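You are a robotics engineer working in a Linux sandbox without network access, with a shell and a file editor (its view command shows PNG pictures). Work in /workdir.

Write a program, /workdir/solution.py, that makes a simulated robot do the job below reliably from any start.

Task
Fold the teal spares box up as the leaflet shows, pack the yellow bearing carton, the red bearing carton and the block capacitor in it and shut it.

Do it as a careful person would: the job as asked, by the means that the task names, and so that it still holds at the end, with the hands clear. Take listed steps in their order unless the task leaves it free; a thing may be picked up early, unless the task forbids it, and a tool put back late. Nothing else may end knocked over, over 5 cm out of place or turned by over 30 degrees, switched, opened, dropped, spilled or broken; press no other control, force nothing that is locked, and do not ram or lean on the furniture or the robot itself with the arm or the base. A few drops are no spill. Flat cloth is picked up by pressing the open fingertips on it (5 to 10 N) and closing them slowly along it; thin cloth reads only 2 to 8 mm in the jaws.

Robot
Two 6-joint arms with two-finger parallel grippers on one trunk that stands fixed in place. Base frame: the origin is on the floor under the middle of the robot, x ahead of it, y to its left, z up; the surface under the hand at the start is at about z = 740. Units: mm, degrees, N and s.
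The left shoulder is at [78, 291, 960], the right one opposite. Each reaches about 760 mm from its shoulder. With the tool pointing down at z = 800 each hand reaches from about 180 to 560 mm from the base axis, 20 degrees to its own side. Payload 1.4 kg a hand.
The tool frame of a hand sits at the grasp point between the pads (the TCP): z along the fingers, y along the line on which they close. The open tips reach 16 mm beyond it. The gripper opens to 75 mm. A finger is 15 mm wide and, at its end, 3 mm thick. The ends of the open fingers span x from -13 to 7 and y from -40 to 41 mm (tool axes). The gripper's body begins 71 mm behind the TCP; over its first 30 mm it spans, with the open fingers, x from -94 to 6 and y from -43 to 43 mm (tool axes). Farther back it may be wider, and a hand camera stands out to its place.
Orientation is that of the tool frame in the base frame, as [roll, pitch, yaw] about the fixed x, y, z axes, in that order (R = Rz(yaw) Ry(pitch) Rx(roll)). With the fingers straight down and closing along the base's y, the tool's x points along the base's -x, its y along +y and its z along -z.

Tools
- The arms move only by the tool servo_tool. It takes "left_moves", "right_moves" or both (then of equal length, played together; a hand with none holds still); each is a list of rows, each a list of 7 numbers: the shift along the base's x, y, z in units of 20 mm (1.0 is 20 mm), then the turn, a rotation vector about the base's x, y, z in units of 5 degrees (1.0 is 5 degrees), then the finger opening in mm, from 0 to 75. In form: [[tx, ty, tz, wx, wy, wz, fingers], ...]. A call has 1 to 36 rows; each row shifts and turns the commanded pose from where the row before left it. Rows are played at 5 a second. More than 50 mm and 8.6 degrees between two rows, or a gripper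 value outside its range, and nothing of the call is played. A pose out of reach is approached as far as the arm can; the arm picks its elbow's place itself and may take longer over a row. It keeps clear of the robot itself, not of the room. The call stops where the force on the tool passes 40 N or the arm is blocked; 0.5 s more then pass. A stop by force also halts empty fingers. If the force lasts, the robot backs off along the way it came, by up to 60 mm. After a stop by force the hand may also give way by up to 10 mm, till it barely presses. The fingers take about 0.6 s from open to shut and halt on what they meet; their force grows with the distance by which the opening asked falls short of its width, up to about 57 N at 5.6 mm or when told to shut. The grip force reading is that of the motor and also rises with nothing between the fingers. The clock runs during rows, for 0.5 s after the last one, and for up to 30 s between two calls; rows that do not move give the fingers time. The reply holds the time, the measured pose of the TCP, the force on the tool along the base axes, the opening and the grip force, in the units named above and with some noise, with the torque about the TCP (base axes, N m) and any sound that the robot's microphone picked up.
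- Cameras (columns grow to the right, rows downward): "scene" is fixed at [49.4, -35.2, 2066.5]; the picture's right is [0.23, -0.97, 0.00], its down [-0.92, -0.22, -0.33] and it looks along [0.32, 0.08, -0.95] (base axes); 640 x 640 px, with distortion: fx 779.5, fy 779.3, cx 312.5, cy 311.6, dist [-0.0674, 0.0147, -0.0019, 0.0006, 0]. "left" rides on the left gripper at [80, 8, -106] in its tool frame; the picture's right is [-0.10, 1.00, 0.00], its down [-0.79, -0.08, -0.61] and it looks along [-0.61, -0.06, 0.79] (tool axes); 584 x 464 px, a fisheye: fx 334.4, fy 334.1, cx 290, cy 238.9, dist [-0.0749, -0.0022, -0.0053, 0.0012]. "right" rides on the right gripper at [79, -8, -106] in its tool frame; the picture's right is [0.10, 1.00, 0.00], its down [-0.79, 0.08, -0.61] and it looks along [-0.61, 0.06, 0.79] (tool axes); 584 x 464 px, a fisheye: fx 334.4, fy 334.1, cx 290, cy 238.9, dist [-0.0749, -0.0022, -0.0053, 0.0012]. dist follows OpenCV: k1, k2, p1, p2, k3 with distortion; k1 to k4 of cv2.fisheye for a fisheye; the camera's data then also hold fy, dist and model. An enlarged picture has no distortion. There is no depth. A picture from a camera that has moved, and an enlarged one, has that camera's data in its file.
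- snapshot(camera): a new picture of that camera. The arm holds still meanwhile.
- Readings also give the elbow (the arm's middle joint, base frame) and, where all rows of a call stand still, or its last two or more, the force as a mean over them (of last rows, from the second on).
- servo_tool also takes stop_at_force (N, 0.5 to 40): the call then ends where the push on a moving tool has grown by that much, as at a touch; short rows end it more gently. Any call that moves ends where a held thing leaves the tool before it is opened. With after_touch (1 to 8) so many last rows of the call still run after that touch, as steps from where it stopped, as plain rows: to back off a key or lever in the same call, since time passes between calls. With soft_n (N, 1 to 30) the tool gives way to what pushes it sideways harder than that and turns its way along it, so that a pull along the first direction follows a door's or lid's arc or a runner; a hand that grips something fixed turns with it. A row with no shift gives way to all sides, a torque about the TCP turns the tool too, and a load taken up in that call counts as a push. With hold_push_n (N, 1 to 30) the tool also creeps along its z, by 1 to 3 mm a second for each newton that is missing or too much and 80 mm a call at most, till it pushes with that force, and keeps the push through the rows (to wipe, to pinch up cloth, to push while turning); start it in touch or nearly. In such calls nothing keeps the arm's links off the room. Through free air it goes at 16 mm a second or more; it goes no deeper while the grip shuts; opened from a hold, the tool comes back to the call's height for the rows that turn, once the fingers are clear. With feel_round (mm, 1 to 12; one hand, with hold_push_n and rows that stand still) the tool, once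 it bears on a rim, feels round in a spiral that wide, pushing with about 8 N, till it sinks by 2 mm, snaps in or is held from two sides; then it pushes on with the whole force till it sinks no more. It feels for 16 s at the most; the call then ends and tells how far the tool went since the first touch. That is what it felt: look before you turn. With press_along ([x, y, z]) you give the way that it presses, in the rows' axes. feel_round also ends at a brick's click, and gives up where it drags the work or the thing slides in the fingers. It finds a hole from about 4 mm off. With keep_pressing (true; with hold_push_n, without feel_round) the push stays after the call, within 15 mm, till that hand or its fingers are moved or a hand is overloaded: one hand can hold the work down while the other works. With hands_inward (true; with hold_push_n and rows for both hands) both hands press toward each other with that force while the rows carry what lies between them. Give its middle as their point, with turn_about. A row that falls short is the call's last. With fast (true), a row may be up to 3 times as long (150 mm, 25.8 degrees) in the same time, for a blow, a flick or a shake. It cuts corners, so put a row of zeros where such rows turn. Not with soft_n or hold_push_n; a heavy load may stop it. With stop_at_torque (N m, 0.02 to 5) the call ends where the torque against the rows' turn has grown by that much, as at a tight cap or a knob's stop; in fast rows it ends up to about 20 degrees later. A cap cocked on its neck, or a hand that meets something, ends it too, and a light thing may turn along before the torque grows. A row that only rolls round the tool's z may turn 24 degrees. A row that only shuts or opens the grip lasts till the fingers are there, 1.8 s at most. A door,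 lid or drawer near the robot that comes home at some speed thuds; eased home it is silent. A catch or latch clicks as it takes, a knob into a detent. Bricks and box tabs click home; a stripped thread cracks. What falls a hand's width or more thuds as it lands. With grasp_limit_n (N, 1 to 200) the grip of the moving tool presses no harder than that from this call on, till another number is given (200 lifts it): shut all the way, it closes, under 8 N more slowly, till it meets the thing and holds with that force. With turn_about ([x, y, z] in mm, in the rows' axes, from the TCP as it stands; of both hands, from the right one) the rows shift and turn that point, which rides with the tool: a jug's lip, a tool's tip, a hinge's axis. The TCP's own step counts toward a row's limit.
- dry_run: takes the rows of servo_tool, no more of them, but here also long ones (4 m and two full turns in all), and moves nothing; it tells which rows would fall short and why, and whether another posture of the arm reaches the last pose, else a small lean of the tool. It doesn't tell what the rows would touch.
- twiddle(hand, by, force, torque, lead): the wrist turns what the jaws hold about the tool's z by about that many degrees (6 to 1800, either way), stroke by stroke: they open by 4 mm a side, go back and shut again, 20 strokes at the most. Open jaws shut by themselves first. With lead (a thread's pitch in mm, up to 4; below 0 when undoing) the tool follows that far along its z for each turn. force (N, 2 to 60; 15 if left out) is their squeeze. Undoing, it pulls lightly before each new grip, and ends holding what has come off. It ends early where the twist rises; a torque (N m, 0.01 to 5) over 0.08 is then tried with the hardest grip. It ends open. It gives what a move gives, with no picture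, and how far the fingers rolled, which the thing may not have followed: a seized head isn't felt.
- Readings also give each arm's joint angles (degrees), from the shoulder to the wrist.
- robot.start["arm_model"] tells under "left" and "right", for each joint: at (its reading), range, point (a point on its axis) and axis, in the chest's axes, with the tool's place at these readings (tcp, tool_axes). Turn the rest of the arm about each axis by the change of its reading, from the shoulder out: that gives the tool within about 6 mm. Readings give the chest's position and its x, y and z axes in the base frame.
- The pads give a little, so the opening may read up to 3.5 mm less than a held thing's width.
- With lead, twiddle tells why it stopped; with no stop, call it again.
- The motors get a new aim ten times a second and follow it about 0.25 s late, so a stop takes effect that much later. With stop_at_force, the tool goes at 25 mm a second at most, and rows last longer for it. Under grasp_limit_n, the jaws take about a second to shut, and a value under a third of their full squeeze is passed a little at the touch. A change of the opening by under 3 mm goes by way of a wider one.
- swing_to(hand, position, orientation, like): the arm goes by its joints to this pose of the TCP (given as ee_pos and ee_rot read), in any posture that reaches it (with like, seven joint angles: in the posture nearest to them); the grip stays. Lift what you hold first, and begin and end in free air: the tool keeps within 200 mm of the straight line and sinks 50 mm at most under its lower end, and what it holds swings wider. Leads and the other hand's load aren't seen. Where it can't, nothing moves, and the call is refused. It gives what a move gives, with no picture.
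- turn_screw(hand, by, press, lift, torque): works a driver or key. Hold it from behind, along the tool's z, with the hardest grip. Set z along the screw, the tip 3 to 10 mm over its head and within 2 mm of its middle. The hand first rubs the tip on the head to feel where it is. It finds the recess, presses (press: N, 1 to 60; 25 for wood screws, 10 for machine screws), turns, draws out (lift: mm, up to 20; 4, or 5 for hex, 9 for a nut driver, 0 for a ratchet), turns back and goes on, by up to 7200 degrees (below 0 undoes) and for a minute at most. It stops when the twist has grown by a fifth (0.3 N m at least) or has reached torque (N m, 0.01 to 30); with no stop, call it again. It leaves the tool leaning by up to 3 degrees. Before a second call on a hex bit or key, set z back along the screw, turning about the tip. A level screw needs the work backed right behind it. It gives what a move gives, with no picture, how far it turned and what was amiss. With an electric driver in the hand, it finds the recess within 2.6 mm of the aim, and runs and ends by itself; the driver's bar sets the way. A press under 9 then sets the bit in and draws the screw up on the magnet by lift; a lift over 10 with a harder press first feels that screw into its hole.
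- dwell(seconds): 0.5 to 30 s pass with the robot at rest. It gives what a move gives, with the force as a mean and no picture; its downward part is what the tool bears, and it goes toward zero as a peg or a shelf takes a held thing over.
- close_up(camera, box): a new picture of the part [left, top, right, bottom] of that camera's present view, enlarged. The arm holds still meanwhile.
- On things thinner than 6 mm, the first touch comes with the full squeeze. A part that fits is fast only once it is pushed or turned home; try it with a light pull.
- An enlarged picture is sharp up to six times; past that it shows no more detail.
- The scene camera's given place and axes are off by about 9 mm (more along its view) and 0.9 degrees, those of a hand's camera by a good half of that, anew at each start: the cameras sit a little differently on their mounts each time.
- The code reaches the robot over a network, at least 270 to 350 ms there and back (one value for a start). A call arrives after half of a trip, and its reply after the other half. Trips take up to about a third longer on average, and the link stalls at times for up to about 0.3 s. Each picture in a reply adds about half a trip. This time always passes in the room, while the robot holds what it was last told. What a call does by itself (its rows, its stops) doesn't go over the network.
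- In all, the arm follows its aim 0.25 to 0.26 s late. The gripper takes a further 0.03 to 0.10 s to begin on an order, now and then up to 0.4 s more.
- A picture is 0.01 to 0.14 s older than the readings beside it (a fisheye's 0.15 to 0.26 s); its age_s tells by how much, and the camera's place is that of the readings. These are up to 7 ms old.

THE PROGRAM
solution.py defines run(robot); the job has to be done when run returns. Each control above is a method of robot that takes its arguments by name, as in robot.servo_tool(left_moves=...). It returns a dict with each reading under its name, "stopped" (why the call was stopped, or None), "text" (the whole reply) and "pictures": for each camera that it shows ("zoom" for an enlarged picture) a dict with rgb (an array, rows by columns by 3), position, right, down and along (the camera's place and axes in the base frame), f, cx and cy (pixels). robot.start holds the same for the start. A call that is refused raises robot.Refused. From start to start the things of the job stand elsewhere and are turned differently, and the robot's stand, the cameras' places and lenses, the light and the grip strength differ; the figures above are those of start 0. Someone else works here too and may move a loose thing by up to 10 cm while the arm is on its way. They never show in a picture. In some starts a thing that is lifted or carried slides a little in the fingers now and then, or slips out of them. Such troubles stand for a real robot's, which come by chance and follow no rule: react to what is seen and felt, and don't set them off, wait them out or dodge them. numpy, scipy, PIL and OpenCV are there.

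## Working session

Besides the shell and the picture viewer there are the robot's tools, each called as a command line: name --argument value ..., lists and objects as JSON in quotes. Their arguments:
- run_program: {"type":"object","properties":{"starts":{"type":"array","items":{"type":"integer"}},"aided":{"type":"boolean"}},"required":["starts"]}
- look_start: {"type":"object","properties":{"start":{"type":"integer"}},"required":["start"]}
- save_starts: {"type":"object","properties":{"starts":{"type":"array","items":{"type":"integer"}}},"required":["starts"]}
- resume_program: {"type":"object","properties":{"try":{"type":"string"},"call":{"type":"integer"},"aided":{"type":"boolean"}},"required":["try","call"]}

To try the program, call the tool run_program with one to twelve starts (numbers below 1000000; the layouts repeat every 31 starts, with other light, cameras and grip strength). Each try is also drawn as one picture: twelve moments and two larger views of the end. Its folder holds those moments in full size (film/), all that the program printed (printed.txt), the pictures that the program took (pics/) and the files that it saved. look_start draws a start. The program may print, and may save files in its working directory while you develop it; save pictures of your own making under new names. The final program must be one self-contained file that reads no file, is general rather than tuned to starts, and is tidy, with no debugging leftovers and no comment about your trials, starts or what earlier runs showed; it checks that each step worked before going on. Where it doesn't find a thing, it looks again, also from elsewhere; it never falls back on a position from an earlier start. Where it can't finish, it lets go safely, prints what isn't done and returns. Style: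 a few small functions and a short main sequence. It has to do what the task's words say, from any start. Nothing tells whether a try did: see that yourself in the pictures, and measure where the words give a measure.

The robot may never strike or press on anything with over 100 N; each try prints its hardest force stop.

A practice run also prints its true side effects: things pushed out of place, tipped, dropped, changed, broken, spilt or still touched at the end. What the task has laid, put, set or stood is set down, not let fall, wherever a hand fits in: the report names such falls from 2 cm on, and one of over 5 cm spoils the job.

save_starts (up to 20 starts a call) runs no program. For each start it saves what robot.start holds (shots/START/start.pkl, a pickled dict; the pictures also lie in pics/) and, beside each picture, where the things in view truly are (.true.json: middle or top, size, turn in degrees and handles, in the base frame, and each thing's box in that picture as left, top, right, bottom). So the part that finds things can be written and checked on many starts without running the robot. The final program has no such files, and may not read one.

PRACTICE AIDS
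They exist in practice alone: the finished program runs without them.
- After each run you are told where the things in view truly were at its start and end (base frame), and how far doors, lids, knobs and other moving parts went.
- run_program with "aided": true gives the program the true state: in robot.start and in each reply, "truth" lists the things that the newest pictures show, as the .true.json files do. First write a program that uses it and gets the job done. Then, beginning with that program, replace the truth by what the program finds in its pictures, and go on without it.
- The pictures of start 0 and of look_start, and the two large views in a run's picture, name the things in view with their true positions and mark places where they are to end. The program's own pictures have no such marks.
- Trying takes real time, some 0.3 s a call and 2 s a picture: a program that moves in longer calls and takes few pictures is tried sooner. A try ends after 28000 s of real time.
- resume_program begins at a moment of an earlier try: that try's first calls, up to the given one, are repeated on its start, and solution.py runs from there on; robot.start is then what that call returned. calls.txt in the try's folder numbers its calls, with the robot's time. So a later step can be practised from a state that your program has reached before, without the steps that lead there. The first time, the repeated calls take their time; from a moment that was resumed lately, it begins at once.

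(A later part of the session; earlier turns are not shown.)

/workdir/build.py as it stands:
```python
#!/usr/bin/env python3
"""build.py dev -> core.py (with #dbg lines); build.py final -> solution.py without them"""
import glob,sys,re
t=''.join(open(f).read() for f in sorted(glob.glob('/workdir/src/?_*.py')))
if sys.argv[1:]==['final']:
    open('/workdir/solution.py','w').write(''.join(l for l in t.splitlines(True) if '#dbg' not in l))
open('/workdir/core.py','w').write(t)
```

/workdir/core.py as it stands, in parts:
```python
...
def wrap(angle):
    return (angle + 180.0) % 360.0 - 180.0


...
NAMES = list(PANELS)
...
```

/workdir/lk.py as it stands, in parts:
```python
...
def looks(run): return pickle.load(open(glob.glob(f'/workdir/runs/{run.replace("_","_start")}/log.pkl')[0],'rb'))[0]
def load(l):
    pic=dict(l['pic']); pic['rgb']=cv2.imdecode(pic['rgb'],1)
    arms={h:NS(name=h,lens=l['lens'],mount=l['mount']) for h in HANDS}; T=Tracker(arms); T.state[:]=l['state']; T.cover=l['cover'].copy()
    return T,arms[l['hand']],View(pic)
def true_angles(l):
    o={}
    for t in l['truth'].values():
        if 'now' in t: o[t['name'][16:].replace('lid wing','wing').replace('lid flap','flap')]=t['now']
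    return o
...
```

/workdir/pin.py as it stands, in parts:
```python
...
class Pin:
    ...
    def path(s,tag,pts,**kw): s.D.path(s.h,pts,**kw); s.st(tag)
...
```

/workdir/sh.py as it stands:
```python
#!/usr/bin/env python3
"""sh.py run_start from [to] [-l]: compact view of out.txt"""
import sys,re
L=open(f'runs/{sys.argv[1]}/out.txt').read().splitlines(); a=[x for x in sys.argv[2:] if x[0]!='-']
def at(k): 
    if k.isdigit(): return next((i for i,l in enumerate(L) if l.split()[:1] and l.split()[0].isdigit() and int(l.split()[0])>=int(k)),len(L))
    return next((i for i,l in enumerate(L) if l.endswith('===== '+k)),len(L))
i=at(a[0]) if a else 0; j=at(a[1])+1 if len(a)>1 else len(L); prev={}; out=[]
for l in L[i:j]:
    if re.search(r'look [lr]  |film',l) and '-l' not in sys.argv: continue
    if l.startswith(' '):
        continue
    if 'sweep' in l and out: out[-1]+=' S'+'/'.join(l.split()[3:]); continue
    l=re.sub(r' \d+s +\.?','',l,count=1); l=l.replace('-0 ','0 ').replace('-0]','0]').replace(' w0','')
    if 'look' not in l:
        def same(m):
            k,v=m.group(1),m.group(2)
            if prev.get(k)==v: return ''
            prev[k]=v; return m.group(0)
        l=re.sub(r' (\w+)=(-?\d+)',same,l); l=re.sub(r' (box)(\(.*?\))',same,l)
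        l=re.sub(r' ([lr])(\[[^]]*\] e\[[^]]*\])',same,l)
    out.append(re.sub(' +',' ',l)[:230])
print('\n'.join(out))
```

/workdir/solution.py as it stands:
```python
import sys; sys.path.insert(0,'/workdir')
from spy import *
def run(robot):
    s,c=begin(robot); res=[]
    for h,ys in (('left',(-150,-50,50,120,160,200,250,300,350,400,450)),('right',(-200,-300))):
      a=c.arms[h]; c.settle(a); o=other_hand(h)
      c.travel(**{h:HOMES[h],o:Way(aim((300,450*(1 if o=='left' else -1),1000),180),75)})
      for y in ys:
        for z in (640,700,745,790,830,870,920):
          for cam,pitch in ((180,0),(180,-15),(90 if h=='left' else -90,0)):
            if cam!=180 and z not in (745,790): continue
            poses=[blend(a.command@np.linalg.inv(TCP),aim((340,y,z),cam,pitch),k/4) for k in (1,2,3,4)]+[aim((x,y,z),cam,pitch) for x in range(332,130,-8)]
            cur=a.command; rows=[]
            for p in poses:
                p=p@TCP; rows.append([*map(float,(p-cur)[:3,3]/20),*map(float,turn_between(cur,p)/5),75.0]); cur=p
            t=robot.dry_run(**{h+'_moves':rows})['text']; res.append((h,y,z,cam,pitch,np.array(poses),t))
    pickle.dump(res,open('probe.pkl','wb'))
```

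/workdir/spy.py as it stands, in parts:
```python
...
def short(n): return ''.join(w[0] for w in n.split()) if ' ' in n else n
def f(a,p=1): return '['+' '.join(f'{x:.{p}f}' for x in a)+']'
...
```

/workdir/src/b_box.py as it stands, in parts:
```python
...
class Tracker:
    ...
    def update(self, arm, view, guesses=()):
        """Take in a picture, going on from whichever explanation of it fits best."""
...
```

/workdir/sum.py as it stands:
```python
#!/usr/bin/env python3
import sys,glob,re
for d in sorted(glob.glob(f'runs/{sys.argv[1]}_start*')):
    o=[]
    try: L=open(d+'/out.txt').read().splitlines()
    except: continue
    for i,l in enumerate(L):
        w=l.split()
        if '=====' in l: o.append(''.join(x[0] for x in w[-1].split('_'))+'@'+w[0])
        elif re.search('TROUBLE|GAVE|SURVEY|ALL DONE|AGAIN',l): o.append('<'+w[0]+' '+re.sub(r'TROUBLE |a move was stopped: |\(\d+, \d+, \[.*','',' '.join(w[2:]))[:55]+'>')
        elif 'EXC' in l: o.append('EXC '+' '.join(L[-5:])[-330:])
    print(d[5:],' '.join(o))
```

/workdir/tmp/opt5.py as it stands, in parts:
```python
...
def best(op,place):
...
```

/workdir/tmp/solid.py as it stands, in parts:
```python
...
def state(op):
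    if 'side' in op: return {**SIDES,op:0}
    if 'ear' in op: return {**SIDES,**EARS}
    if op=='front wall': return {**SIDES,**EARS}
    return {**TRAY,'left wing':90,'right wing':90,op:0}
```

```bash
cd /workdir; ./sum.py 039; ls; ls tries* | head -60; df -h . | tail -1
```

```text
039_start62 b@8 rs@86 <120 AGAIN> ls@154 lbe@174 <187 AGAIN> rbe@200 lfe@213 rfe@226 <259 stopped in row 2 (right hand): the force on the tool pa> <262 SURVEY (np.int64(43), np.int64(22), [1, 1, 10])> fw@266 lw@304 rw@334 <344 the box does not show as expected (np.int64(106), np.in> <347 AGAIN> <357 the box does not show as expected (np.int64(97), np.int> <360 AGAIN> <370 the box does not show as expected (np.int64(105), np.in> <373 AGAIN> f@386 y@398 r@412 bc@424 <426 the box does not show as expected (np.int64(118), np.in> <430 SURVEY (np.int64(123), np.int64(59), [57, 54, 48, 20, -> <432 AGAIN> <434 the box does not show as expected (np.int64(119), np.in> <438 SURVEY (np.int64(122), np.int64(63), [54, 51, 47, 33, -> <440 AGAIN> <442 the box does not show as expected (np.int64(117), np.in> <446 SURVEY (np.int64(120), np.int64(60), [55, 52, 46, 31, -> <448 AGAIN> <448 GAVE UP lid the box does not show as expected>
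039_start70 b@11 <60 stopped in row 11 (right hand): the force on the tool p> <67 the box is not where it was (np.int64(204), np.int64(2)> <75 stopped in row 8 (right hand): the force on the tool pa> <81 the box is not where it was (np.int64(207), np.int64(2)> <97 the left hand could not get where it should (np.int64(1> <105 the left hand could not get where it should (np.int64(1> rs@156 <183 a finger slipped off a panel (np.int64(90), np.int64(0)> <186 AGAIN> ls@217 lbe@237 <250 AGAIN> rbe@263 lfe@276 rfe@289 <323 AGAIN> <335 a finger slipped off a panel (np.int64(158), np.int64(0> <338 AGAIN> <357 AGAIN> <362 the box does not show as expected (np.int64(117), np.in> <365 AGAIN> <365 GAVE UP front_wall the box does not show as expected>
039_start71 b@9 <26 the left hand could not get where it should (np.int64(1> <28 AGAIN> <30 the left hand could not get where it should (np.int64(1> <32 AGAIN> <34 the left hand could not get where it should (np.int64(1> <36 AGAIN> <38 the left hand could not get where it should (np.int64(1> <40 AGAIN> <40 the left hand could not get where it should (np.int64(1> <43 AGAIN> <45 the left hand could not get where it should (np.int64(2> <47 AGAIN> <49 the left hand could not get where it should (np.int64(2> <51 AGAIN> <53 the left hand could not get where it should (np.int64(2> <55 AGAIN> <57 the left hand could not get where it should (np.int64(2> <59 AGAIN> <59 the left hand could not get where it should (np.int64(2> <62 AGAIN> <64 the left hand could not get where it should (np.int64(2> <66 AGAIN> <68 the left hand could not get where it should (np.int64(2> <70 AGAIN> <72 the left hand could not get where it should (np.int64(2> <74 AGAIN> <76 the left hand could not get where it should (np.int64(2> <78 AGAIN> <78 the left hand could not get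 where it should (np.int64(2> <81 AGAIN> <83 the left hand could not get where it should (np.int64(2> <85 AGAIN> <87 the left hand could not get where it should (np.int64(2> <89 AGAIN> <91 the left hand could not get where it should (np.int64(2> <93 AGAIN> <95 the left hand could not get where it should (np.int64(2> <97 AGAIN> <97 the left hand could not get where it should (np.int64(2> <100 AGAIN> <100 GAVE UP right_side the left hand could not get where it>
039_start75 b@9 rs@88 ls@129 lbe@149 rbe@162 lfe@175 <188 AGAIN> <201 AGAIN> <214 AGAIN> rfe@227 fw@267 lw@306 rw@337 f@358 y@370 r@382 bc@394 <417 the box does not show as expected (np.int64(17), np.int> <421 AGAIN> <423 the box does not show as expected (np.int64(124), np.in> <427 the box does not show as expected (np.int64(106), np.in> <431 the box does not show as expected (np.int64(108), np.in> <435 the box does not show as expected (np.int64(124), np.in> <439 the box does not show as expected (np.int64(108), np.in> <443 the box does not show as expected (np.int64(107), np.in> <447 the box does not show as expected (np.int64(128), np.in> <451 the box does not show as expected (np.int64(104), np.in> <465 the box does not show as expected (np.int64(71), np.int> <469 AGAIN> <491 the box does not show as expected (np.int64(107), np.in> <495 AGAIN> <495 GAVE UP lid the box does not show as expected>
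039_start80 <26 GAVE UP box the fingers were not seen against the blank>
039_start84 b@8 <27 stopped in row 13 (left hand): the force on the tool pa> <33 the box is not where it was (np.int64(136), np.int64(0)> <36 AGAIN> rs@76 ls@117 lbe@137 rbe@150 lfe@163 <176 AGAIN> <189 AGAIN> rfe@202 <239 AGAIN> <249 stopped in row 2 (right hand): the force on the tool pa> fw@252 lw@292 rw@322 <332 the box does not show as expected (np.int64(100), np.in> <335 AGAIN> <345 the box does not show as expected (np.int64(102), np.in> <348 AGAIN> <358 the box does not show as expected (np.int64(99), np.int> <361 AGAIN> <363 the box does not show as expected (np.int64(103), np.in> <366 AGAIN> <366 GAVE UP flap the box does not show as expected>
039_start85 b@10 <49 the left hand could not get where it should (np.int64(1> <57 stopped in row 21 (right hand): the force on the tool p> <63 the box is not where it was (np.int64(122), np.int64(0)> <87 stopped in row 2 (right hand): the force on the tool pa> <90 AGAIN> rs@125 ls@166 lbe@186 <199 AGAIN> rbe@212 lfe@225 rfe@238 <274 AGAIN> <286 AGAIN> <296 stopped in row 2 (right hand): the force on the tool pa> fw@299 <303 the box does not show as expected (np.int64(150), np.in> <307 the box does not show as expected (np.int64(154), np.in> <311 the box does not show as expected (np.int64(153), np.in> lw@351 rw@382 f@403 y@415 r@427 bc@443 <466 the box does not show as expected (np.int64(65), np.int> <470 AGAIN> <472 the box does not show as expected (np.int64(57), np.int> <476 AGAIN> l@535 <535 ALL DONE>
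039_start87 b@8 <16 stopped in row 7 (left hand): the held thing left the t> <19 AGAIN> <46 stopped in row 1 (right hand): the force on the tool pa> <49 AGAIN> rs@85 ls@126 lbe@146 rbe@159 <172 AGAIN> <185 AGAIN> <198 AGAIN> <211 AGAIN> <211 GAVE UP left_front_ear it did not come out as it should>
__pycache__
build.py
core.py
dev.py
dev_full.py
ed.py
kin.py
lk.py
mont.py
ovl.py
pics
pin.py
runs
sh.py
shots
solution.py
spy.py
src
start0
sum.py
tmp
vis.py
/dev/vda        252G  2.6G   79G   4% /ls: cannot access 'tries*': No such file or directory
```

```bash
cd /workdir; ./build.py; cat > tmp/evl.py <<'E'
import sys,os; os.environ['OMP_NUM_THREADS']='1'; os.environ['OPENBLAS_NUM_THREADS']='1'
sys.path.insert(0,'/workdir')
from lk import *
import time
cv2.setNumThreads(1)
def one(a):
    run,i=a; l=looks(run)[i]; T,arm,view=load(l); t=time.time()
    before=T.state.copy()
    try: T.update(arm,view,l['guesses']); ok='ok'
    except Trouble: ok='REJ'
    except Exception as e: return f'{run}:{l["n"]} EXC {e}'
    st=T.best.state; tr=true_angles(l)
    bad=[f"{short(n)}={st[14+i]:.0f}/{tr.get(n,np.nan):.0f}({before[14+i]:.0f})" for i,n in enumerate(NAMES) if i and (abs(st[14+i]-tr.get(n,st[14+i]))>7)]
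    b=[t for t in l['truth'].values() if t['name']=='teal spares box'][0]
    d=st[12:15]-[*b['centre'][:2],b['yaw']+90]; d[2]=wrap(d[2])
    return f"{run}:{l['n']}{l['hand'][0]} {ok} {T.last[0]} {T.last[1]} {len(T.last[2])} s{T.best.surprise:.0f} d{f(d,0)} {time.time()-t:.1f}s "+' '.join(bad)
if __name__=='__main__':
    from multiprocessing import Pool
    jobs=[(r,i) for r in sys.argv[1:] for i in range(len(looks(r)))]
    with Pool(2) as p:
        for o in p.imap(one,jobs,8): print(o,flush=True)
E
time python3 tmp/evl.py 039_62 039_75 039_85 039_84 039_70 039_87 > tmp/evl.txt; wc -l tmp/evl.txt; grep -c REJ tmp/evl.txt; grep -E "REJ|EXC|=" tmp/evl.txt | cut -c1-150 | head -120
```

```text
408 tmp/evl.txt
13
039_62:154l ok 149 0.3 6 s2 d[-4 -0 0] 3.0s lbe=-5/-13(-5)
039_62:189l ok 166 0.1 1 s1 d[-1 1 1] 0.5s rbe=0/88(0)
039_62:192r ok 152 0.4 1 s4 d[-0 1 1] 0.6s rbe=0/88(0)
039_62:200r ok 258 0.6 6 s4 d[-1 -0 1] 3.5s rs=85/76(85)
039_62:202r ok 126 0.0 1 s2 d[-2 -1 1] 0.5s rs=85/76(85)
039_62:262l ok 44 8.5 3 s11 d[12 -86 7] 2.3s fw=0/90(0) wt=0/79(0) iw=14/100(15)
039_62:266l ok 185 18.4 3 s34 d[-2 4 0] 2.6s fw=0/90(0) wt=0/79(0) iw=13/100(15)
039_62:268l ok 170 17.3 3 s3 d[-0 2 0] 2.2s fw=0/90(0) wt=0/79(0) iw=14/100(14)
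039_62:273l ok 184 20.1 3 s2 d[-2 0 0] 2.3s fw=0/90(0) wt=0/79(0) iw=14/100(14)
039_62:275r ok 99 0.0 1 s2 d[-2 0 0] 0.4s fw=0/90(0) wt=0/79(0) iw=14/100(14)
039_62:283l ok 106 0.0 1 s11 d[-2 -1 1] 0.5s fw=0/90(0) wt=0/79(0) iw=14/100(14)
039_62:286r ok 128 0.0 1 s1 d[-2 -1 1] 0.8s fw=0/90(0) wt=0/79(0) iw=14/100(14)
039_62:304r ok 148 0.0 6 s1 d[-2 -0 1] 3.5s fw=0/90(0) wt=0/79(0) iw=14/100(14)
039_62:307r ok 110 0.0 1 s1 d[-2 1 1] 0.6s fw=0/90(0) wt=0/79(0) iw=14/100(14)
039_62:315l ok 84 0.0 1 s3 d[-3 -1 1] 0.6s fw=0/90(0) wt=0/80(0) iw=14/100(14)
039_62:318r ok 140 0.0 1 s3 d[-1 0 1] 0.6s fw=0/90(0) wt=0/80(0) iw=14/100(14)
039_62:334r ok 149 0.0 6 s1 d[-1 2 1] 4.1s fw=0/90(0) wt=0/80(0) iw=14/100(14)
039_62:336r ok 166 0.0 1 s1 d[-1 2 1] 0.5s fw=0/90(0) wt=0/80(0) iw=14/100(14)
039_62:344l ok 107 0.1 1 s3 d[1 1 1] 0.6s fw=0/90(0) wt=0/80(0) iw=14/100(14)
039_62:347r ok 150 0.0 6 s2 d[-2 2 0] 4.1s fw=0/90(0) wt=0/80(0) iw=14/100(14)
039_62:349r ok 168 0.1 1 s1 d[-1 3 1] 0.5s fw=0/90(0) wt=0/80(0) iw=14/100(14) flap=0/12(0)
039_62:357l ok 106 0.1 1 s2 d[1 1 1] 0.6s fw=0/90(0) wt=0/80(0) iw=14/100(14)
039_62:360r ok 151 0.0 6 s3 d[-2 2 0] 3.4s fw=0/90(0) wt=0/80(0) iw=14/100(14)
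039_62:362r ok 173 0.0 1 s1 d[-2 2 0] 0.6s fw=0/90(0) wt=0/80(0) iw=14/100(14)
039_62:370l ok 105 0.1 1 s5 d[1 2 0] 0.6s fw=0/90(0) wt=0/80(0) iw=14/100(14)
039_62:373r ok 150 0.0 6 s5 d[-2 3 0] 3.7s fw=0/90(0) wt=0/80(0) iw=14/100(14)
039_62:375l ok 113 0.1 1 s3 d[1 1 0] 0.7s fw=0/90(0) wt=0/80(0) iw=14/100(14)
039_62:378r ok 141 0.0 1 s2 d[1 1 -0] 0.5s fw=0/90(0) wt=0/80(0) iw=14/100(14)
039_62:386r ok 124 0.0 6 s7 d[-1 1 -0] 3.6s fw=0/90(0) wt=0/80(0) iw=14/100(14)
039_62:393l REJ 108 26.4 3 s9 d[-2 3 0] 3.3s fw=0/90(0) wt=0/80(0) iw=14/100(14) flap=96/67(100)
039_62:407l REJ 107 26.8 3 s2 d[-1 2 0] 2.4s fw=0/90(0) wt=0/80(0) iw=14/100(14) flap=96/67(96)
039_62:419r ok 126 0.6 1 s15 d[-3 1 0] 0.5s fw=0/90(0) wt=0/80(0) iw=-5/100(14) flap=95/67(96)
039_62:426l REJ 119 53.8 3 s8 d[-4 2 0] 2.4s fw=0/90(0) wt=0/80(0) iw=-6/100(-5) flap=95/67(95) lfe=82/90(87) rfe=82/90(83)
039_62:430l ok 52 24.4 18 s20 d[-10 -96 3] 15.7s fw=0/90(0) wt=0/80(0) iw=-5/100(-5) bw=59/0(0) lid=16/-0(0) flap=94/67(95)
039_62:432l REJ 188 25.8 18 s4 d[-1 1 0] 16.5s fw=0/90(0) wt=0/80(0) iw=-5/100(-5) flap=94/67(95) lfe=81/90(87) rfe=81/90(83)
039_62:434l REJ 120 55.0 3 s4 d[-3 2 0] 2.8s fw=0/90(0) wt=0/80(0) iw=-6/100(-5) flap=94/67(94) lfe=82/90(81) rfe=81/90(81)
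039_62:438l ok 52 24.0 18 s19 d[-8 -97 3] 15.0s fw=0/90(0) wt=0/80(0) iw=-4/100(-5) bw=57/0(0) lid=15/-0(0) flap=94/67(94) lfe=81/90(81) rfe=81/90(81)
039_62:440l REJ 166 26.6 18 s1 d[-1 1 -0] 15.7s fw=0/90(0) wt=0/80(0) iw=-5/100(-5) flap=93/67(94) lfe=81/90(81) rfe=81/90(81)
039_62:442l REJ 117 54.3 3 s5 d[-3 2 0] 2.3s fw=0/90(0) wt=0/80(0) iw=-6/100(-5) flap=94/67(93) lfe=82/90(81) rfe=82/90(81)
039_62:446l ok 49 23.0 18 s15 d[-10 -97 2] 15.8s fw=0/90(0) wt=0/80(0) iw=-4/100(-5) bw=21/0(0) lid=9/-0(0) flap=93/67(93) lfe=81/90(81) rfe=81/90(81)
039_62:448l REJ 105 27.5 18 s14 d[14 -92 5] 14.9s fw=0/90(0) wt=0/80(0) iw=-5/100(-5) bw=89/0(0) lid=87/-0(0) flap=93/67(93) lfe=81/90(81) rfe=81/90(8
039_75:129l ok 146 0.0 6 s2 d[-4 -4 -1] 2.7s lbe=-5/-13(-5)
039_75:190r ok 121 0.0 1 s1 d[-1 -7 -1] 0.4s rfe=0/89(0)
039_75:193l ok 121 0.6 1 s1 d[1 -8 -2] 0.4s rfe=0/89(0)
039_75:201l ok 177 1.0 6 s3 d[-0 -7 -2] 2.8s rs=86/78(87)
039_75:203r ok 121 0.0 1 s1 d[-1 -8 -2] 0.5s rs=87/78(87) rfe=0/92(0)
039_75:206l ok 91 1.6 1 s1 d[1 -8 -2] 0.4s rs=88/78(87) rfe=0/92(0)
039_75:214l ok 187 0.9 6 s9 d[0 -8 -2] 2.8s rs=88/74(88)
039_75:216r ok 120 0.0 1 s1 d[-0 -8 -2] 0.5s rs=89/74(89) rfe=0/92(0)
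039_75:219l ok 104 1.0 1 s1 d[1 -8 -2] 0.5s rs=90/74(89) rfe=0/92(0)
039_75:227l ok 158 1.8 6 s3 d[0 -8 -2] 3.1s rs=89/74(90) rbe=80/88(84)
039_75:267l ok 115 0.3 1 s6 d[-1 -5 -2] 0.6s wt=90/82(90) iw=90/97(90)
039_75:269l ok 218 0.6 1 s1 d[-1 -4 -2] 0.6s wt=90/82(90) iw=90/97(90)
039_75:274l ok 154 1.3 1 s2 d[-1 -1 -1] 0.5s wt=90/82(90) iw=90/97(90)
039_75:276r ok 104 0.0 1 s4 d[-0 -2 -1] 0.5s wt=90/82(90) iw=90/97(90)
039_75:284l ok 106 0.0 1 s10 d[-0 -5 -1] 0.6s wt=90/82(90) iw=90/97(90)
039_75:287r ok 135 0.0 1 s3 d[1 -5 -1] 0.7s wt=90/82(90) iw=90/97(90)
039_75:306r ok 163 0.0 6 s2 d[1 -4 -2] 2.9s wt=90/82(90) iw=90/97(90)
039_75:309r ok 120 0.0 1 s2 d[2 -3 -1] 0.5s wt=90/82(90) iw=90/97(90)
039_75:317l ok 88 0.0 1 s2 d[1 -4 -1] 0.5s wt=90/82(90) iw=90/97(90)
039_75:320r ok 148 0.0 1 s2 d[2 -3 -1] 0.6s wt=90/82(90) iw=90/97(90)
039_75:337r ok 157 0.0 6 s1 d[2 -3 -1] 3.4s wt=90/82(90) iw=90/97(90)
039_75:339r ok 174 0.0 1 s1 d[2 -3 -1] 0.6s wt=90/82(90) iw=90/97(90)
039_75:347l ok 139 0.0 1 s3 d[3 -4 -1] 0.6s wt=90/82(90)
039_75:350r ok 160 0.0 1 s1 d[3 -4 -1] 0.6s wt=90/82(90)
039_75:358r ok 159 0.0 6 s5 d[1 -3 -1] 3.5s wt=90/82(90)
039_75:365l ok 132 4.0 3 s5 d[2 -4 -1] 2.6s wt=90/82(90) flap=101/65(105)
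039_75:377l ok 114 9.0 3 s3 d[3 -3 -2] 2.4s wt=90/82(90) flap=101/65(101)
039_75:389r ok 119 0.5 1 s8 d[1 -4 -2] 0.5s wt=90/82(90) flap=100/65(101)
039_75:396l ok 153 3.8 3 s7 d[-0 -3 -2] 2.6s wt=90/82(90) flap=100/65(100) lfe=82/90(90) rfe=81/90(90)
039_75:399r ok 278 1.4 1 s7 d[-0 -4 -2] 0.7s wt=90/83(90) iw=90/98(90) flap=100/65(100) lfe=81/90(82) rfe=79/90(80)
039_75:417r REJ 18 185.7 3 s10 d[202 129 -69] 2.6s wt=90/81(90) iw=90/98(90) bw=89/76(88) lid=67/11(71) flap=100/64(100) lfe=81/90(81) rfe=79/90(79)
039_75:421l ok 134 3.7 18 s27 d[4 -3 -1] 16.1s wt=90/83(90) lid=19/12(71) flap=100/64(100) lfe=82/90(81)
039_75:423l ok 140 12.9 3 s10 d[7 -6 -3] 2.9s wt=90/83(90) bw=66/32(66) lid=20/12(19) flap=100/64(100)
039_75:427l ok 111 12.5 3 s11 d[6 -6 -2] 2.6s wt=90/83(90) bw=66/32(66) lid=20/12(19) flap=100/64(100)
039_75:431l ok 138 12.3 3 s11 d[6 -6 -2] 2.9s wt=90/83(90) bw=66/32(66) lid=20/12(19) flap=100/64(100)
039_75:435l ok 135 11.7 3 s10 d[7 -6 -3] 2.6s wt=90/83(90) bw=66/32(66) lid=20/12(19) flap=100/64(100)
039_75:439l ok 112 12.1 3 s10 d[7 -6 -2] 2.7s wt=90/83(90) bw=66/32(66) lid=20/12(19) flap=100/64(100)
039_75:443l ok 110 11.9 3 s11 d[6 -6 -2] 2.8s wt=90/83(90) bw=66/32(66) lid=20/12(19) flap=100/64(100)
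039_75:447l ok 146 13.1 3 s10 d[6 -7 -3] 2.6s wt=90/83(90) bw=66/32(66) lid=20/12(19) flap=100/64(100)
039_75:451l ok 141 12.3 3 s11 d[6 -6 -2] 2.8s wt=90/83(90) bw=66/32(66) lid=20/12(19) flap=100/64(100)
039_75:455l ok 153 13.1 3 s10 d[6 -8 -3] 2.6s wt=90/83(90) bw=66/32(66) lid=19/12(19) flap=100/64(100) lfe=83/90(82)
039_75:460l ok 94 19.8 3 s9 d[10 -91 -3] 2.5s wt=90/83(90) bw=66/33(66) lid=19/12(19) flap=100/64(100)
039_75:462l ok 94 16.1 3 s6 d[-1 -6 -2] 2.6s bw=66/33(66) lid=19/6(19) flap=100/50(100)
039_75:465r REJ 72 40.6 3 s2 d[-3 -3 -2] 2.7s iw=90/97(90) bw=66/33(66) lid=20/6(19) flap=100/51(100)
039_75:469l ok 137 4.4 18 s8 d[-3 -5 -2] 16.5s lid=13/6(19) flap=100/51(100)
039_75:471l ok 130 3.6 3 s1 d[-2 -5 -2] 2.6s lid=15/6(13) flap=100/51(100)
039_75:474r ok 137 18.3 3 s12 d[-0 -3 -1] 3.0s flap=100/51(100) lfe=83/90(84)
039_75:491r ok 94 4.2 3 s9 d[-1 9 -1] 2.7s flap=105/65(105)
039_75:495l ok 225 0.0 6 s8 d[2 -0 -0] 3.9s flap=104/65(105)
039_85:168l ok 151 1.4 1 s1 d[-6 6 0] 0.5s ls=98/85(100) lbe=0/-7(-5)
039_85:173l ok 153 0.5 1 s4 d[-9 6 0] 0.5s lbe=2/-7(0)
039_85:175l ok 182 0.1 1 s9 d[-7 5 -0] 0.7s lbe=2/-7(2)
039_85:178r ok 139 0.6 1 s3 d[-6 5 0] 0.4s lbe=2/-7(2)
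039_85:201l ok 156 0.1 1 s1 d[-5 7 0] 0.4s rbe=0/88(0)
039_85:204r ok 157 0.3 1 s4 d[-4 8 0] 0.4s rbe=0/88(0)
039_85:212r ok 234 0.4 6 s5 d[-5 6 1] 2.9s rs=85/75(84)
039_85:214r ok 127 0.0 1 s2 d[-5 6 1] 0.4s rs=84/75(85)
039_85:238l ok 198 1.0 6 s5 d[-6 4 1] 2.5s rs=78/85(76)
039_85:274l ok 109 0.0 6 s9 d[-7 5 1] 3.0s wt=55/77(90) iw=39/102(90)
039_85:276r ok 191 0.4 1 s2 d[-6 5 0] 0.5s wt=90/77(90) iw=90/102(90)
039_85:279l ok 109 0.6 1 s1 d[-7 5 0] 0.5s wt=90/77(90) iw=90/102(90)
039_85:286l ok 110 0.0 6 s11 d[-9 6 1] 2.9s wt=55/78(90) iw=38/101(90)
039_85:288r ok 184 0.4 1 s1 d[-7 6 0] 0.6s wt=90/78(90) iw=90/101(90)
039_85:291l ok 106 0.6 1 s1 d[-7 6 0] 0.4s wt=90/78(90) iw=90/101(90)
039_85:299l ok 102 0.6 1 s4 d[-6 8 1] 0.5s wt=90/80(90) iw=90/99(90)
039_85:303l ok 153 0.4 1 s3 d[-6 7 0] 0.4s wt=90/80(90) iw=90/99(90)
039_85:307l ok 174 0.3 1 s2 d[-6 8 0] 0.4s wt=90/80(90) iw=90/99(90)
039_85:311l ok 180 0.4 1 s2 d[-6 8 0] 0.6s wt=90/80(90) iw=90/99(90)
039_85:315l ok 154 0.4 1 s2 d[-6 8 0] 0.5s wt=91/80(90) iw=90/99(90)
039_85:320l ok 143 0.4 1 s1 d[-6 7 1] 0.5s wt=91/80(91) iw=90/99(90)
039_85:322r ok 102 0.0 1 s5 d[-7 7 1] 0.4s wt=91/80(91) iw=90/99(90)
039_85:330l ok 109 0.0 1 s9 d[-8 6 1] 0.5s wt=91/80(91) iw=90/99(90)
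039_85:333r ok 132 0.0 1 s1 d[-8 6 1] 0.5s wt=91/80(91) iw=90/99(90)
039_85:351r ok 164 0.0 6 s1 d[-9 7 1] 3.4s wt=91/80(91) iw=90/99(90)
039_85:354r ok 120 0.0 1 s1 d[-8 8 1] 0.5s wt=91/80(91) iw=90/99(90)
039_85:362l ok 91 0.0 1 s2 d[-7 6 1] 0.7s wt=91/80(91) iw=90/99(90)
039_85:365r ok 138 0.1 1 s3 d[-6 7 1] 0.7s wt=91/80(91) iw=90/99(90)
039_85:382r ok 167 0.0 6 s0 d[-6 8 1] 4.1s wt=91/80(91) iw=90/99(90)
039_85:384r ok 174 0.0 1 s1 d[-6 8 1] 0.6s wt=91/80(91) iw=90/99(90)
real	5m55.507s
user	11m3.304s
sys	0m4.586s
```

```bash
cd /workdir; grep -E "REJ|EXC|=" tmp/evl.txt | tail -n +121 | sed -E 's/(wt|iw)=(9[01]|89)\/[0-9]+\([0-9]+\) ?//g' | grep -E "REJ|=" | cut -c1-150 | head -70; ./sh.py 039_start70 186 323 | cut -c1-170 | head -130
```

```text
039_85:410l ok 134 13.9 3 s7 d[-8 7 1] 2.9s flap=97/64(101)
039_85:422l ok 138 11.3 3 s2 d[-8 8 0] 2.7s flap=95/64(97)
039_85:438r ok 132 0.5 1 s8 d[-10 7 0] 0.7s flap=94/64(95)
039_85:445l ok 138 6.4 3 s7 d[-10 9 0] 2.7s flap=94/64(94)
039_85:448r ok 277 2.3 1 s16 d[-9 6 1] 0.6s flap=94/64(94)
039_85:466r REJ 65 26.5 3 s5 d[-4 -7 2] 2.5s flap=94/64(94)
039_85:470l ok 211 0.2 18 s11 d[-12 12 1] 15.1s flap=93/64(94)
039_85:472l REJ 31 27.0 3 s9 d[-4 -82 13] 2.6s lid=70/58(70) flap=93/81(93)
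039_85:476l ok 145 6.2 18 s14 d[-8 9 0] 17.0s bw=47/90(91) flap=93/81(93)
039_85:478l ok 123 6.3 3 s1 d[-7 9 0] 2.4s flap=93/81(93)
039_85:481r ok 138 10.4 3 s3 d[-8 8 1] 2.6s flap=93/81(93)
039_85:498r ok 131 4.6 3 s10 d[-8 8 1] 2.6s bw=89/70(88) flap=93/64(93)
039_85:503l ok 173 0.7 1 s3 d[-8 7 1] 0.6s flap=93/61(93)
039_85:535l ok 154 2.1 12 s15 d[-7 11 1] 9.7s flap=87/43(87)
039_84:117l ok 146 0.2 6 s2 d[2 8 1] 3.0s lbe=-2/-11(-5)
039_84:119l ok 140 0.2 1 s1 d[2 8 1] 0.4s lbe=-2/-11(-2)
039_84:124l ok 145 0.5 1 s0 d[-0 8 1] 0.4s lbe=-2/-11(-2)
039_84:126l ok 183 0.2 1 s4 d[0 7 1] 0.4s lbe=-2/-11(-2)
039_84:129r ok 125 1.0 1 s1 d[2 8 2] 0.4s lbe=-2/-11(-2)
039_84:178r ok 104 0.0 1 s2 d[1 5 1] 0.4s rfe=0/88(0)
039_84:181l ok 121 1.0 1 s1 d[1 5 1] 0.4s rfe=0/88(0)
039_84:189l ok 192 0.7 6 s7 d[1 5 1] 2.6s rs=85/75(86)
039_84:191r ok 107 0.0 1 s2 d[1 5 1] 0.4s rs=86/75(86) rfe=0/92(0)
039_84:194l ok 102 1.7 1 s1 d[1 6 1] 0.5s rs=88/75(86) rfe=0/92(0)
039_84:202l ok 193 1.1 6 s5 d[1 5 1] 3.1s rs=85/72(88) rbe=80/88(85)
039_84:239l ok 113 0.0 6 s10 d[-0 7 1] 3.2s wt=57/77(90) iw=42/102(90)
039_70:252l ok 159 0.0 1 s2 d[22 -6 -1] 0.5s rbe=0/89(0)
039_70:255r ok 157 0.2 1 s4 d[23 -5 -1] 0.5s rbe=0/89(0)
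039_70:263r ok 254 0.4 6 s4 d[23 -6 -1] 3.0s rs=84/75(84)
039_70:265r ok 127 0.0 1 s3 d[23 -7 -1] 0.5s rs=84/75(84)
039_70:323l ok 121 0.0 18 s21 d[20 -6 -0] 12.8s wt=61/51(90) iw=51/62(90)
039_70:325r ok 196 0.0 1 s2 d[20 -5 -0] 0.5s wt=59/51(61) iw=54/62(51)
039_70:328l ok 158 0.0 1 s1 d[21 -6 -0] 0.5s wt=59/51(59) iw=54/62(54)
039_70:340r ok 216 0.0 1 s2 d[21 -5 -1] 0.5s wt=60/52(62) iw=54/62(52)
039_70:343l ok 152 0.0 1 s1 d[21 -5 -1] 0.5s wt=61/52(60) iw=54/62(54)
039_70:357l ok 121 0.6 18 s41 d[21 -7 -1] 13.1s fw=41/20(90) wt=38/52(90) iw=29/62(90)
039_70:359r ok 159 1.2 1 s6 d[21 -7 -1] 0.6s fw=70/20(71) iw=44/62(41)
039_70:362l REJ 118 25.6 3 s11 d[24 -1 -1] 2.7s fw=71/20(70) iw=49/62(44)
039_70:365l ok 174 0.4 6 s8 d[21 -4 -1] 3.3s fw=34/20(70) wt=4/52(49) iw=9/62(44)
039_87:174r ok 123 0.0 1 s1 d[14 6 2] 0.5s lfe=61/88(61)
039_87:177l ok 145 0.5 1 s2 d[15 6 2] 0.5s lfe=61/88(61)
039_87:187r ok 124 0.0 1 s1 d[14 6 2] 0.4s lfe=61/88(61)
039_87:190l ok 146 0.5 1 s2 d[15 5 2] 0.4s lfe=61/88(61)
039_87:200r ok 122 0.0 1 s1 d[14 6 2] 0.4s lfe=60/88(60)
039_87:203l ok 141 0.5 1 s2 d[14 5 2] 0.4s lfe=60/88(60)
186look l 104 2 [98 96 93 83 51 12] [362.3 -27.5 -25.3] off [-0.2 0.4 -0.8 -3.3 -0.1 -3.9] ls=3 rs=86 rfe=-9 rbe=-7
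186AGAIN
187 l[0 92 59] e[0 0 -2] w74 r[84 -253 145] e[1 -2 0] w75 box(345,-23,0,-24,t0) ls=7 rs=85 rbe=-6 rfe=-7 
188look l 146 1 [144] [362.7 -27.9 -25.3] off [-0.1 0.2 -0.8 -3.3 0.0 -3.9] ls=3 rs=85 rfe=-9 rbe=-7
189 l[1 91 9] e[1 -1 -2] w74 
190 l[0 93 4] e[0 1 3] w74 F[0 0 -18] 
190felt [0.4 0.8 2.7] [0.2 0.0 0.2]
191 l[0 93 5] e[0 0 0] w74 F[0 0 -23] 
192 l[0 90 5] e[0 0 1] w70 F[0 -1 -23] box(345,-21,0,-24,t0) 
193 l[-2 86 19] e[-2 -2 3] w66 F[0 -6 -25] box(345,-22,0,-24,t0) ls=37 
194 l[-3 87 58] e[-3 -1 -2] w75 box(345,-22,1,-24,t0) ls=13 
195 l[0 136 60] e[0 0 -2] r[-2 -32 62] e[-2 -2 -3] 
196look r 101 0 [98] [361.1 -28.0 -25.7] off [-1.5 -0.8 0.3 -1.8 0.6 1.0] ls=14 rs=85 rfe=-9 rbe=-8
197 r[-1 -31 9] e[-1 -1 -2] 
198 r[0 -32 5] e[0 -2 2] F[0 0 -20] box(345,-22,0,-24,t0) 
199look l 87 0 [86] [361.0 -27.3 -25.7] off [-0.4 0.2 -0.7 -3.4 -0.1 -3.8] ls=13 rs=85 rfe=-10 rbe=-7
200 l[0 134 6] e[0 -1 -3] r[-1 -32 6] e[-1 -1 3] F[0 0 -20] 
201 l[0 135 0] e[0 -1 0] F[0 0 -2] r[0 -32 6] e[-1 -2 3] F[0 0 -20] 
202 l[-1 120 16] e[-1 -6 4] F[0 -13 0] r[-1 -31 6] e[-2 0 4] F[0 7 -20] ls=33 
203 l[-1 106 31] e[-1 -16 11] F[0 -14 -1] F[0 7 -20] ls=59  S11/35/1.0
204 l[-1 86 36] e[-1 -15 -4] F[0 -5 -1] r[0 -30 6] e[0 0 4] F[0 2 -20] ls=83  S46/60/0.8
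205 l[0 73 36] e[0 1 -2] F[0 -4 -1] r[0 -30 6] e[-1 0 4] F[0 2 -20] ls=98  S71/71/0.8
206 l[-1 64 34] e[-1 1 -2] F[0 -3 -1] r[0 -31 6] e[0 0 4] F[0 2 -20] ls=115  S82/81/0.8
207 l[0 56 30] e[0 2 -2] F[0 -3 -2] r[0 -32 6] e[0 -1 3] F[0 1 -20] ls=130  S92/92/0.8
208 l[0 53 27] e[0 5 3] F[0 -2 -3] r[0 -31 6] e[0 -1 4] F[0 1 -20] ls=135  S101/95/0.8
209 l[0 52 27] e[0 5 2] F[0 -3 -3] F[0 1 -20] ls=136 lbe=-3 lfe=-3  S101/96/1.0
210 F[0 -3 -4] r[1 -31 7] e[0 0 4] F[0 1 -20] ls=137 lbe=-4 lfe=-4  S101/97/1.1
211 l[0 52 26] e[0 4 2] F[0 -3 -4] r[0 -31 7] e[0 -1 4] F[0 2 -20] lbe=-6 lfe=-6  S101/97/1.2
212 l[0 50 25] F[0 -7 -11] r[0 -30 7] F[0 4 -20] ls=144 lbe=-20 lfe=-20 
213 l[0 49 24] F[0 -7 -11] r[0 -30 7] F[0 4 -20] ls=145 lbe=-25 lfe=-25 
214 l[0 49 24] e[0 2 -1] F[0 -7 -11] r[0 -30 7] e[-1 0 4] F[0 4 -20] ls=146 lbe=-26 lfe=-26 
215 l[1 97 67] e[1 -1 -3] r[0 -34 5] e[0 -3 3] F[0 0 -20] ls=87 lbe=-12 lfe=-12 
216 r[0 -35 64] e[-1 -1 -1] 
217look l 132 0 [131 43 49 79 98 127] [361.2 -27.6 -25.7] off [-0.4 0.2 -0.7 -3.4 -0.1 -3.8] ls=86 lfe=-11 lbe=-5 rs=85 rfe=-10 rbe=-7
217===== left_side
217drag left side left 90 0 57.1
218 l[0 75 73] e[0 -1 -2] w51 r[84 -250 146] e[-1 0 1] w75 
219look l 142 5 [135] [361.0 -26.9 -25.8] off [-0.5 0.2 -0.7 -3.3 -0.2 -3.8] ls=87 lfe=-12 lbe=-11 rs=85 rfe=-9 rbe=-7
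220 l[0 75 24] e[0 -2 -2] w51 
221 l[-1 75 22] e[-1 -1 -4] w2 box(345,-23,1,-24,t0) ls=90 
222 l[32 107 23] e[0 1 -3] w2 box(342,48,1,-80,t0) 
223 l[1 77 72] e[1 0 -3] w40 ls=87 
224look l 170 4 [165] [361.6 43.3 -81.8] off [-0.5 0.3 -0.8 -3.6 -0.2 -3.9] ls=87 lfe=-13 lbe=-11 rs=85 rfe=-8 rbe=-6
225 r[119 78 72] e[-1 -3 -3] w54 l[-149 0 62] e[1 0 -2] 
226look l 192 8 [180] [361.6 40.0 -81.5] off [-0.4 0.5 -1.6 -3.2 -0.1 -4.1] ls=87 lfe=-13 lbe=-12 rs=85 rfe=-7 rbe=-6
227 l[-151 -1 8] e[-1 -1 -3] 
228 l[-151 0 3] e[-1 0 1] F[0 0 -10] 
229look r 142 0 [135] [362.4 41.7 -81.6] off [-1.9 -0.5 0.4 -2.6 0.2 0.6] ls=87 lfe=-13 lbe=-12 rs=85 rfe=-7 rbe=-7
230 r[120 79 31] e[0 -3 1] w54 l[-150 -1 3] e[-1 0 1] F[0 0 -10] 
231 r[110 54 30] e[4 -1 0] w3 F[0 0 -10] lbe=29 ls=89 
232 r[26 57 31] w2 l[-150 -1 3] F[0 0 -10] lbe=155 ls=90 
233 r[26 57 31] e[-3 -2 -1] w2 F[0 0 -10] 
234 r[71 29 31] e[2 -4 1] w2 F[0 0 -10] lbe=88 
235 r[70 31 73] e[0 -3 -2] w30 F[0 0 -10] ls=87 
236 l[-149 0 62] e[1 1 -3] 
237look r 220 8 [207 168 174 179 189 202] [362.2 41.4 -81.9] off [-1.8 -0.4 0.3 -2.6 0.7 0.6] ls=86 lfe=-13 lbe=86 rs=86 rfe=-8 rbe=-7
237===== left_back_ear
238 r[120 -83 74] e[0 -3 -1] w54 l[-149 0 62] e[1 0 -2] 
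239look l 154 6 [146] [361.8 40.9 -81.3] off [-0.3 0.6 -1.9 -2.8 -0.1 -3.9] ls=87 lfe=-12 lbe=86 rs=85 rfe=-7 rbe=-6
240 l[-148 -1 9] e[2 -1 -3] 
241 l[-149 0 3] e[1 0 0] F[0 0 -10] 
242look r 157 2 [141] [364.1 42.2 -81.6] off [-1.6 -0.5 -0.3 -2.2 1.4 0.1] ls=85 lfe=-12 lbe=86 rs=84 rfe=-7 rbe=-6
243 r[121 -83 30] e[1 -4 0] w54 l[-148 -2 3] e[1 1 0] F[0 0 -10] 
244 r[107 -59 30] e[1 -4 0] w2 F[0 0 -10] box(340,47,1,-81,t1) rbe=30 rs=91 
245 r[26 -60 31] w2 l[-147 -2 3] F[0 0 -10] rbe=156 rs=90 fw=-3 
246 r[26 -60 31] e[-3 -1 0] w2 l[-147 -2 3] e[2 1 0] F[0 0 -10] 
247 r[70 -34 30] e[1 0 0] w2 F[0 0 -10] box(340,47,1,-81,t0) rbe=89 
248 r[72 -35 74] e[2 -2 -1] w30 F[0 0 -10] rs=85 
249 l[-144 -1 62] e[3 1 -3] 
250look r 291 1 [281 283 274 275 277 277] [363.5 41.6 -81.9] off [-1.5 -0.3 -0.3 -2.5 1.4 0.1] ls=86 lfe=-12 lbe=87 rs=85 rfe=-8
250AGAIN
251 r[118 -79 74] e[0 -3 -1] w54 l[-148 0 63] e[2 0 -2] 
252look l 158 3 [153] [362.1 41.0 -81.7] off [0.0 0.7 -2.2 -2.6 -0.1 -4.0] ls=87 lfe=-12 lbe=87 rs=86 rfe=-7
253 l[-149 -2 11] e[1 -2 -1] 
254 l[-149 -1 3] e[1 -1 0] F[0 0 -10] 
255look r 157 1 [152] [362.9 41.6 -82.0] off [-1.4 -0.4 -0.3 -2.4 1.5 -0.2] ls=86 lfe=-12 lbe=86 rs=84 rfe=-7
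256 r[119 -80 29] e[1 -3 -1] w54 l[-149 -3 3] e[1 -1 1] F[0 0 -10] 
257 r[107 -57 29] e[2 -2 -1] w1 F[0 0 -10] 
258 r[30 -60 29] w1 l[-149 -3 3] F[0 0 -10] rbe=154 rs=76 
259 r[30 -60 29] e[1 -1 -2] w1 F[0 0 -10] 
260 r[72 -35 28] e[2 -1 -2] w1 l[-148 -3 3] e[1 -1 0] F[0 0 -10] box(340,46,1,-81,t0) rbe=99 
261 r[72 -34 75] e[2 -1 0] w30 F[0 0 -10] rbe=92 rs=75 
262 l[-144 -3 64] e[4 1 0] box(339,46,1,-81,t0) 
263look r 254 15 [235 229 219 221 230 232] [362.0 40.4 -81.5] off [-1.5 -0.2 -0.5 -2.4 1.4 -0.1] ls=86 lfe=-12 lbe=88 rs=84 rfe=-6 rbe=92
263===== right_back_ear
264 l[-121 81 72] e[0 -1 -3] w54 r[162 -3 63] e[2 -3 -1] 
265look r 126 1 [122] [361.6 39.1 -81.6] off [-1.3 -0.4 -0.5 -2.4 1.3 0.0] ls=86 lfe=-12 lbe=86 rs=84 rfe=-6 rbe=91
266 r[162 -2 11] e[2 -2 -1] 
267 r[162 -2 5] e[2 -2 2] F[0 0 -10] 
268look l 150 3 [133] [361.9 39.6 -82.0] off [-0.1 1.0 -2.3 -2.8 -0.0 -4.1] ls=87 lfe=-12 lbe=86 rs=76 rfe=-8 rbe=91
269 l[-120 81 27] e[0 -1 -3] w54 r[162 -1 5] e[2 -2 2] F[0 0 -10] 
270 l[-107 56 28] e[-1 1 -2] w2 F[0 0 -10] box(340,47,1,-81,t0) lfe=30 ls=89 
271 l[-28 60 29] w2 r[162 -1 5] F[0 0 -10] box(340,47,2,-81,t0) lfe=155 lid=2 ls=90 bw=-2 
272 l[-28 60 29] e[1 1 -3] w2 r[162 -1 5] e[1 -2 2] F[0 0 -10] 
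273 l[-69 34 28] e[0 0 -2] w2 F[0 0 -10] box(340,47,1,-81,t0) lfe=88 
274 l[-70 34 72] e[0 0 -3] w31 F[0 0 -10] ls=87 
275 r[162 -2 64] e[0 -1 0] 
276look l 133 9 [123 100 109 113 118 119] [361.8 39.9 -82.1] off [-0.1 1.0 -2.3 -2.7 -0.0 -4.1] ls=87 lfe=88 lbe=87 rs=75 rfe=-8 rbe=92
276===== left_front_ear
277 l[-123 -84 70] e[0 1 -5] w54 r[220 -3 64] e[0 -3 -1] 
278look r 116 0 [114] [360.7 38.2 -82.0] off [-1.4 -0.4 -0.4 -2.3 1.2 0.4] ls=87 lfe=88 lbe=87 rs=75 rfe=-8 rbe=92
279 r[221 -4 10] e[1 -4 -1] 
280 r[222 -3 4] e[2 -3 1] F[0 0 -10] 
281look l 92 20 [62 62 58] [360.8 36.8 -81.9] off [-0.2 0.9 -2.0 -2.8 -0.0 -4.3] ls=88 lfe=89 lbe=87 rs=76 rbe=92
282 l[-122 -81 26] e[-1 0 -4] w54 r[221 -3 4] e[3 -3 2] F[0 0 -10] 
283 l[-108 -56 27] e[-2 -1 -3] w3 r[221 -3 4] e[2 -3 2] F[0 0 -10] box(338,47,2,-81,t1) rfe=30 rs=90 
284 l[-27 -59 27] w2 r[221 -3 4] F[0 0 -10] box(338,47,1,-81,t0) rfe=156 
285 l[-27 -59 27] e[2 0 -5] w2 r[221 -3 4] e[2 -3 1] F[0 0 -10] 
286 l[-71 -32 26] e[-1 2 -4] w2 F[0 0 -10] rfe=89 rs=89 
287 l[-72 -31 72] e[-2 2 -3] w30 F[0 0 -10] rs=86 
288 r[221 -5 63] e[1 -1 -2] 
289look l 191 0 [186 157 163 158 182 182] [359.7 37.6 -81.4] off [-0.2 1.0 -2.2 -2.6 0.1 -4.3] ls=87 lfe=88 lbe=88 rs=79 rfe=89 rbe=94
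289===== right_front_ear
290 l[-142 0 58] e[-1 0 -2] w73 r[320 -79 144] e[1 -1 -1] w74 
291look l 134 0 [111 111 104] [360.1 38.1 -81.6] off [-0.2 0.9 -2.2 -2.7 0.0 -4.2] ls=87 lfe=88 lbe=88 rs=86 rfe=89 rbe=94
292 l[-142 -1 8] e[-1 -1 -2] w73 
293 l[-142 0 2] e[-1 0 1] w73 F[0 0 -18] 
293felt [0.3 1.2 1.1] [-0.2 0.3 0.1]
294 l[-142 0 3] e[1 -1 0] w73 F[0 0 -23] 
295 l[-139 0 3] e[0 -1 0] w68 F[1 0 -23] box(338,48,1,-81,t0) 
296 l[-136 -4 23] e[-3 -5 2] w55 F[6 0 -25] box(338,47,1,-81,t0) iw=36 wt=10 lfe=105 ls=92 
297 l[-136 -1 57] e[1 -1 -2] w75 box(340,42,0,-81,t0) iw=13 lfe=92 ls=87 
298 l[-181 0 61] e[2 0 -2] r[42 -3 63] e[2 -3 -2] 
299look r 203 1 [193] [361.5 38.1 -81.5] off [-1.3 -0.3 -0.3 -1.9 1.4 0.3] iw=14 ls=87 lfe=92 lbe=88 rs=85 rfe=89 rbe=92
300 r[43 -3 9] e[3 -3 -2] 
301 r[43 -4 5] e[3 -4 3] F[0 0 -22] box(340,43,0,-81,t0) 
302look l 162 0 [159] [361.2 37.3 -81.4] off [-0.2 0.8 -2.4 -2.7 -0.3 -4.3] iw=14 ls=87 lfe=92 lbe=88 rs=86 rfe=89 rbe=92
303 l[-180 -2 8] e[3 -2 -3] r[43 -4 5] e[3 -5 3] F[0 0 -22] 
304 l[-181 -1 1] e[2 -1 -1] F[0 0 -2] r[42 -4 5] e[3 -5 3] F[0 0 -22] 
305 l[-172 -4 3] e[3 -4 0] F[4 0 -1] r[41 -3 5] e[2 -3 3] F[-2 0 -22] 
```

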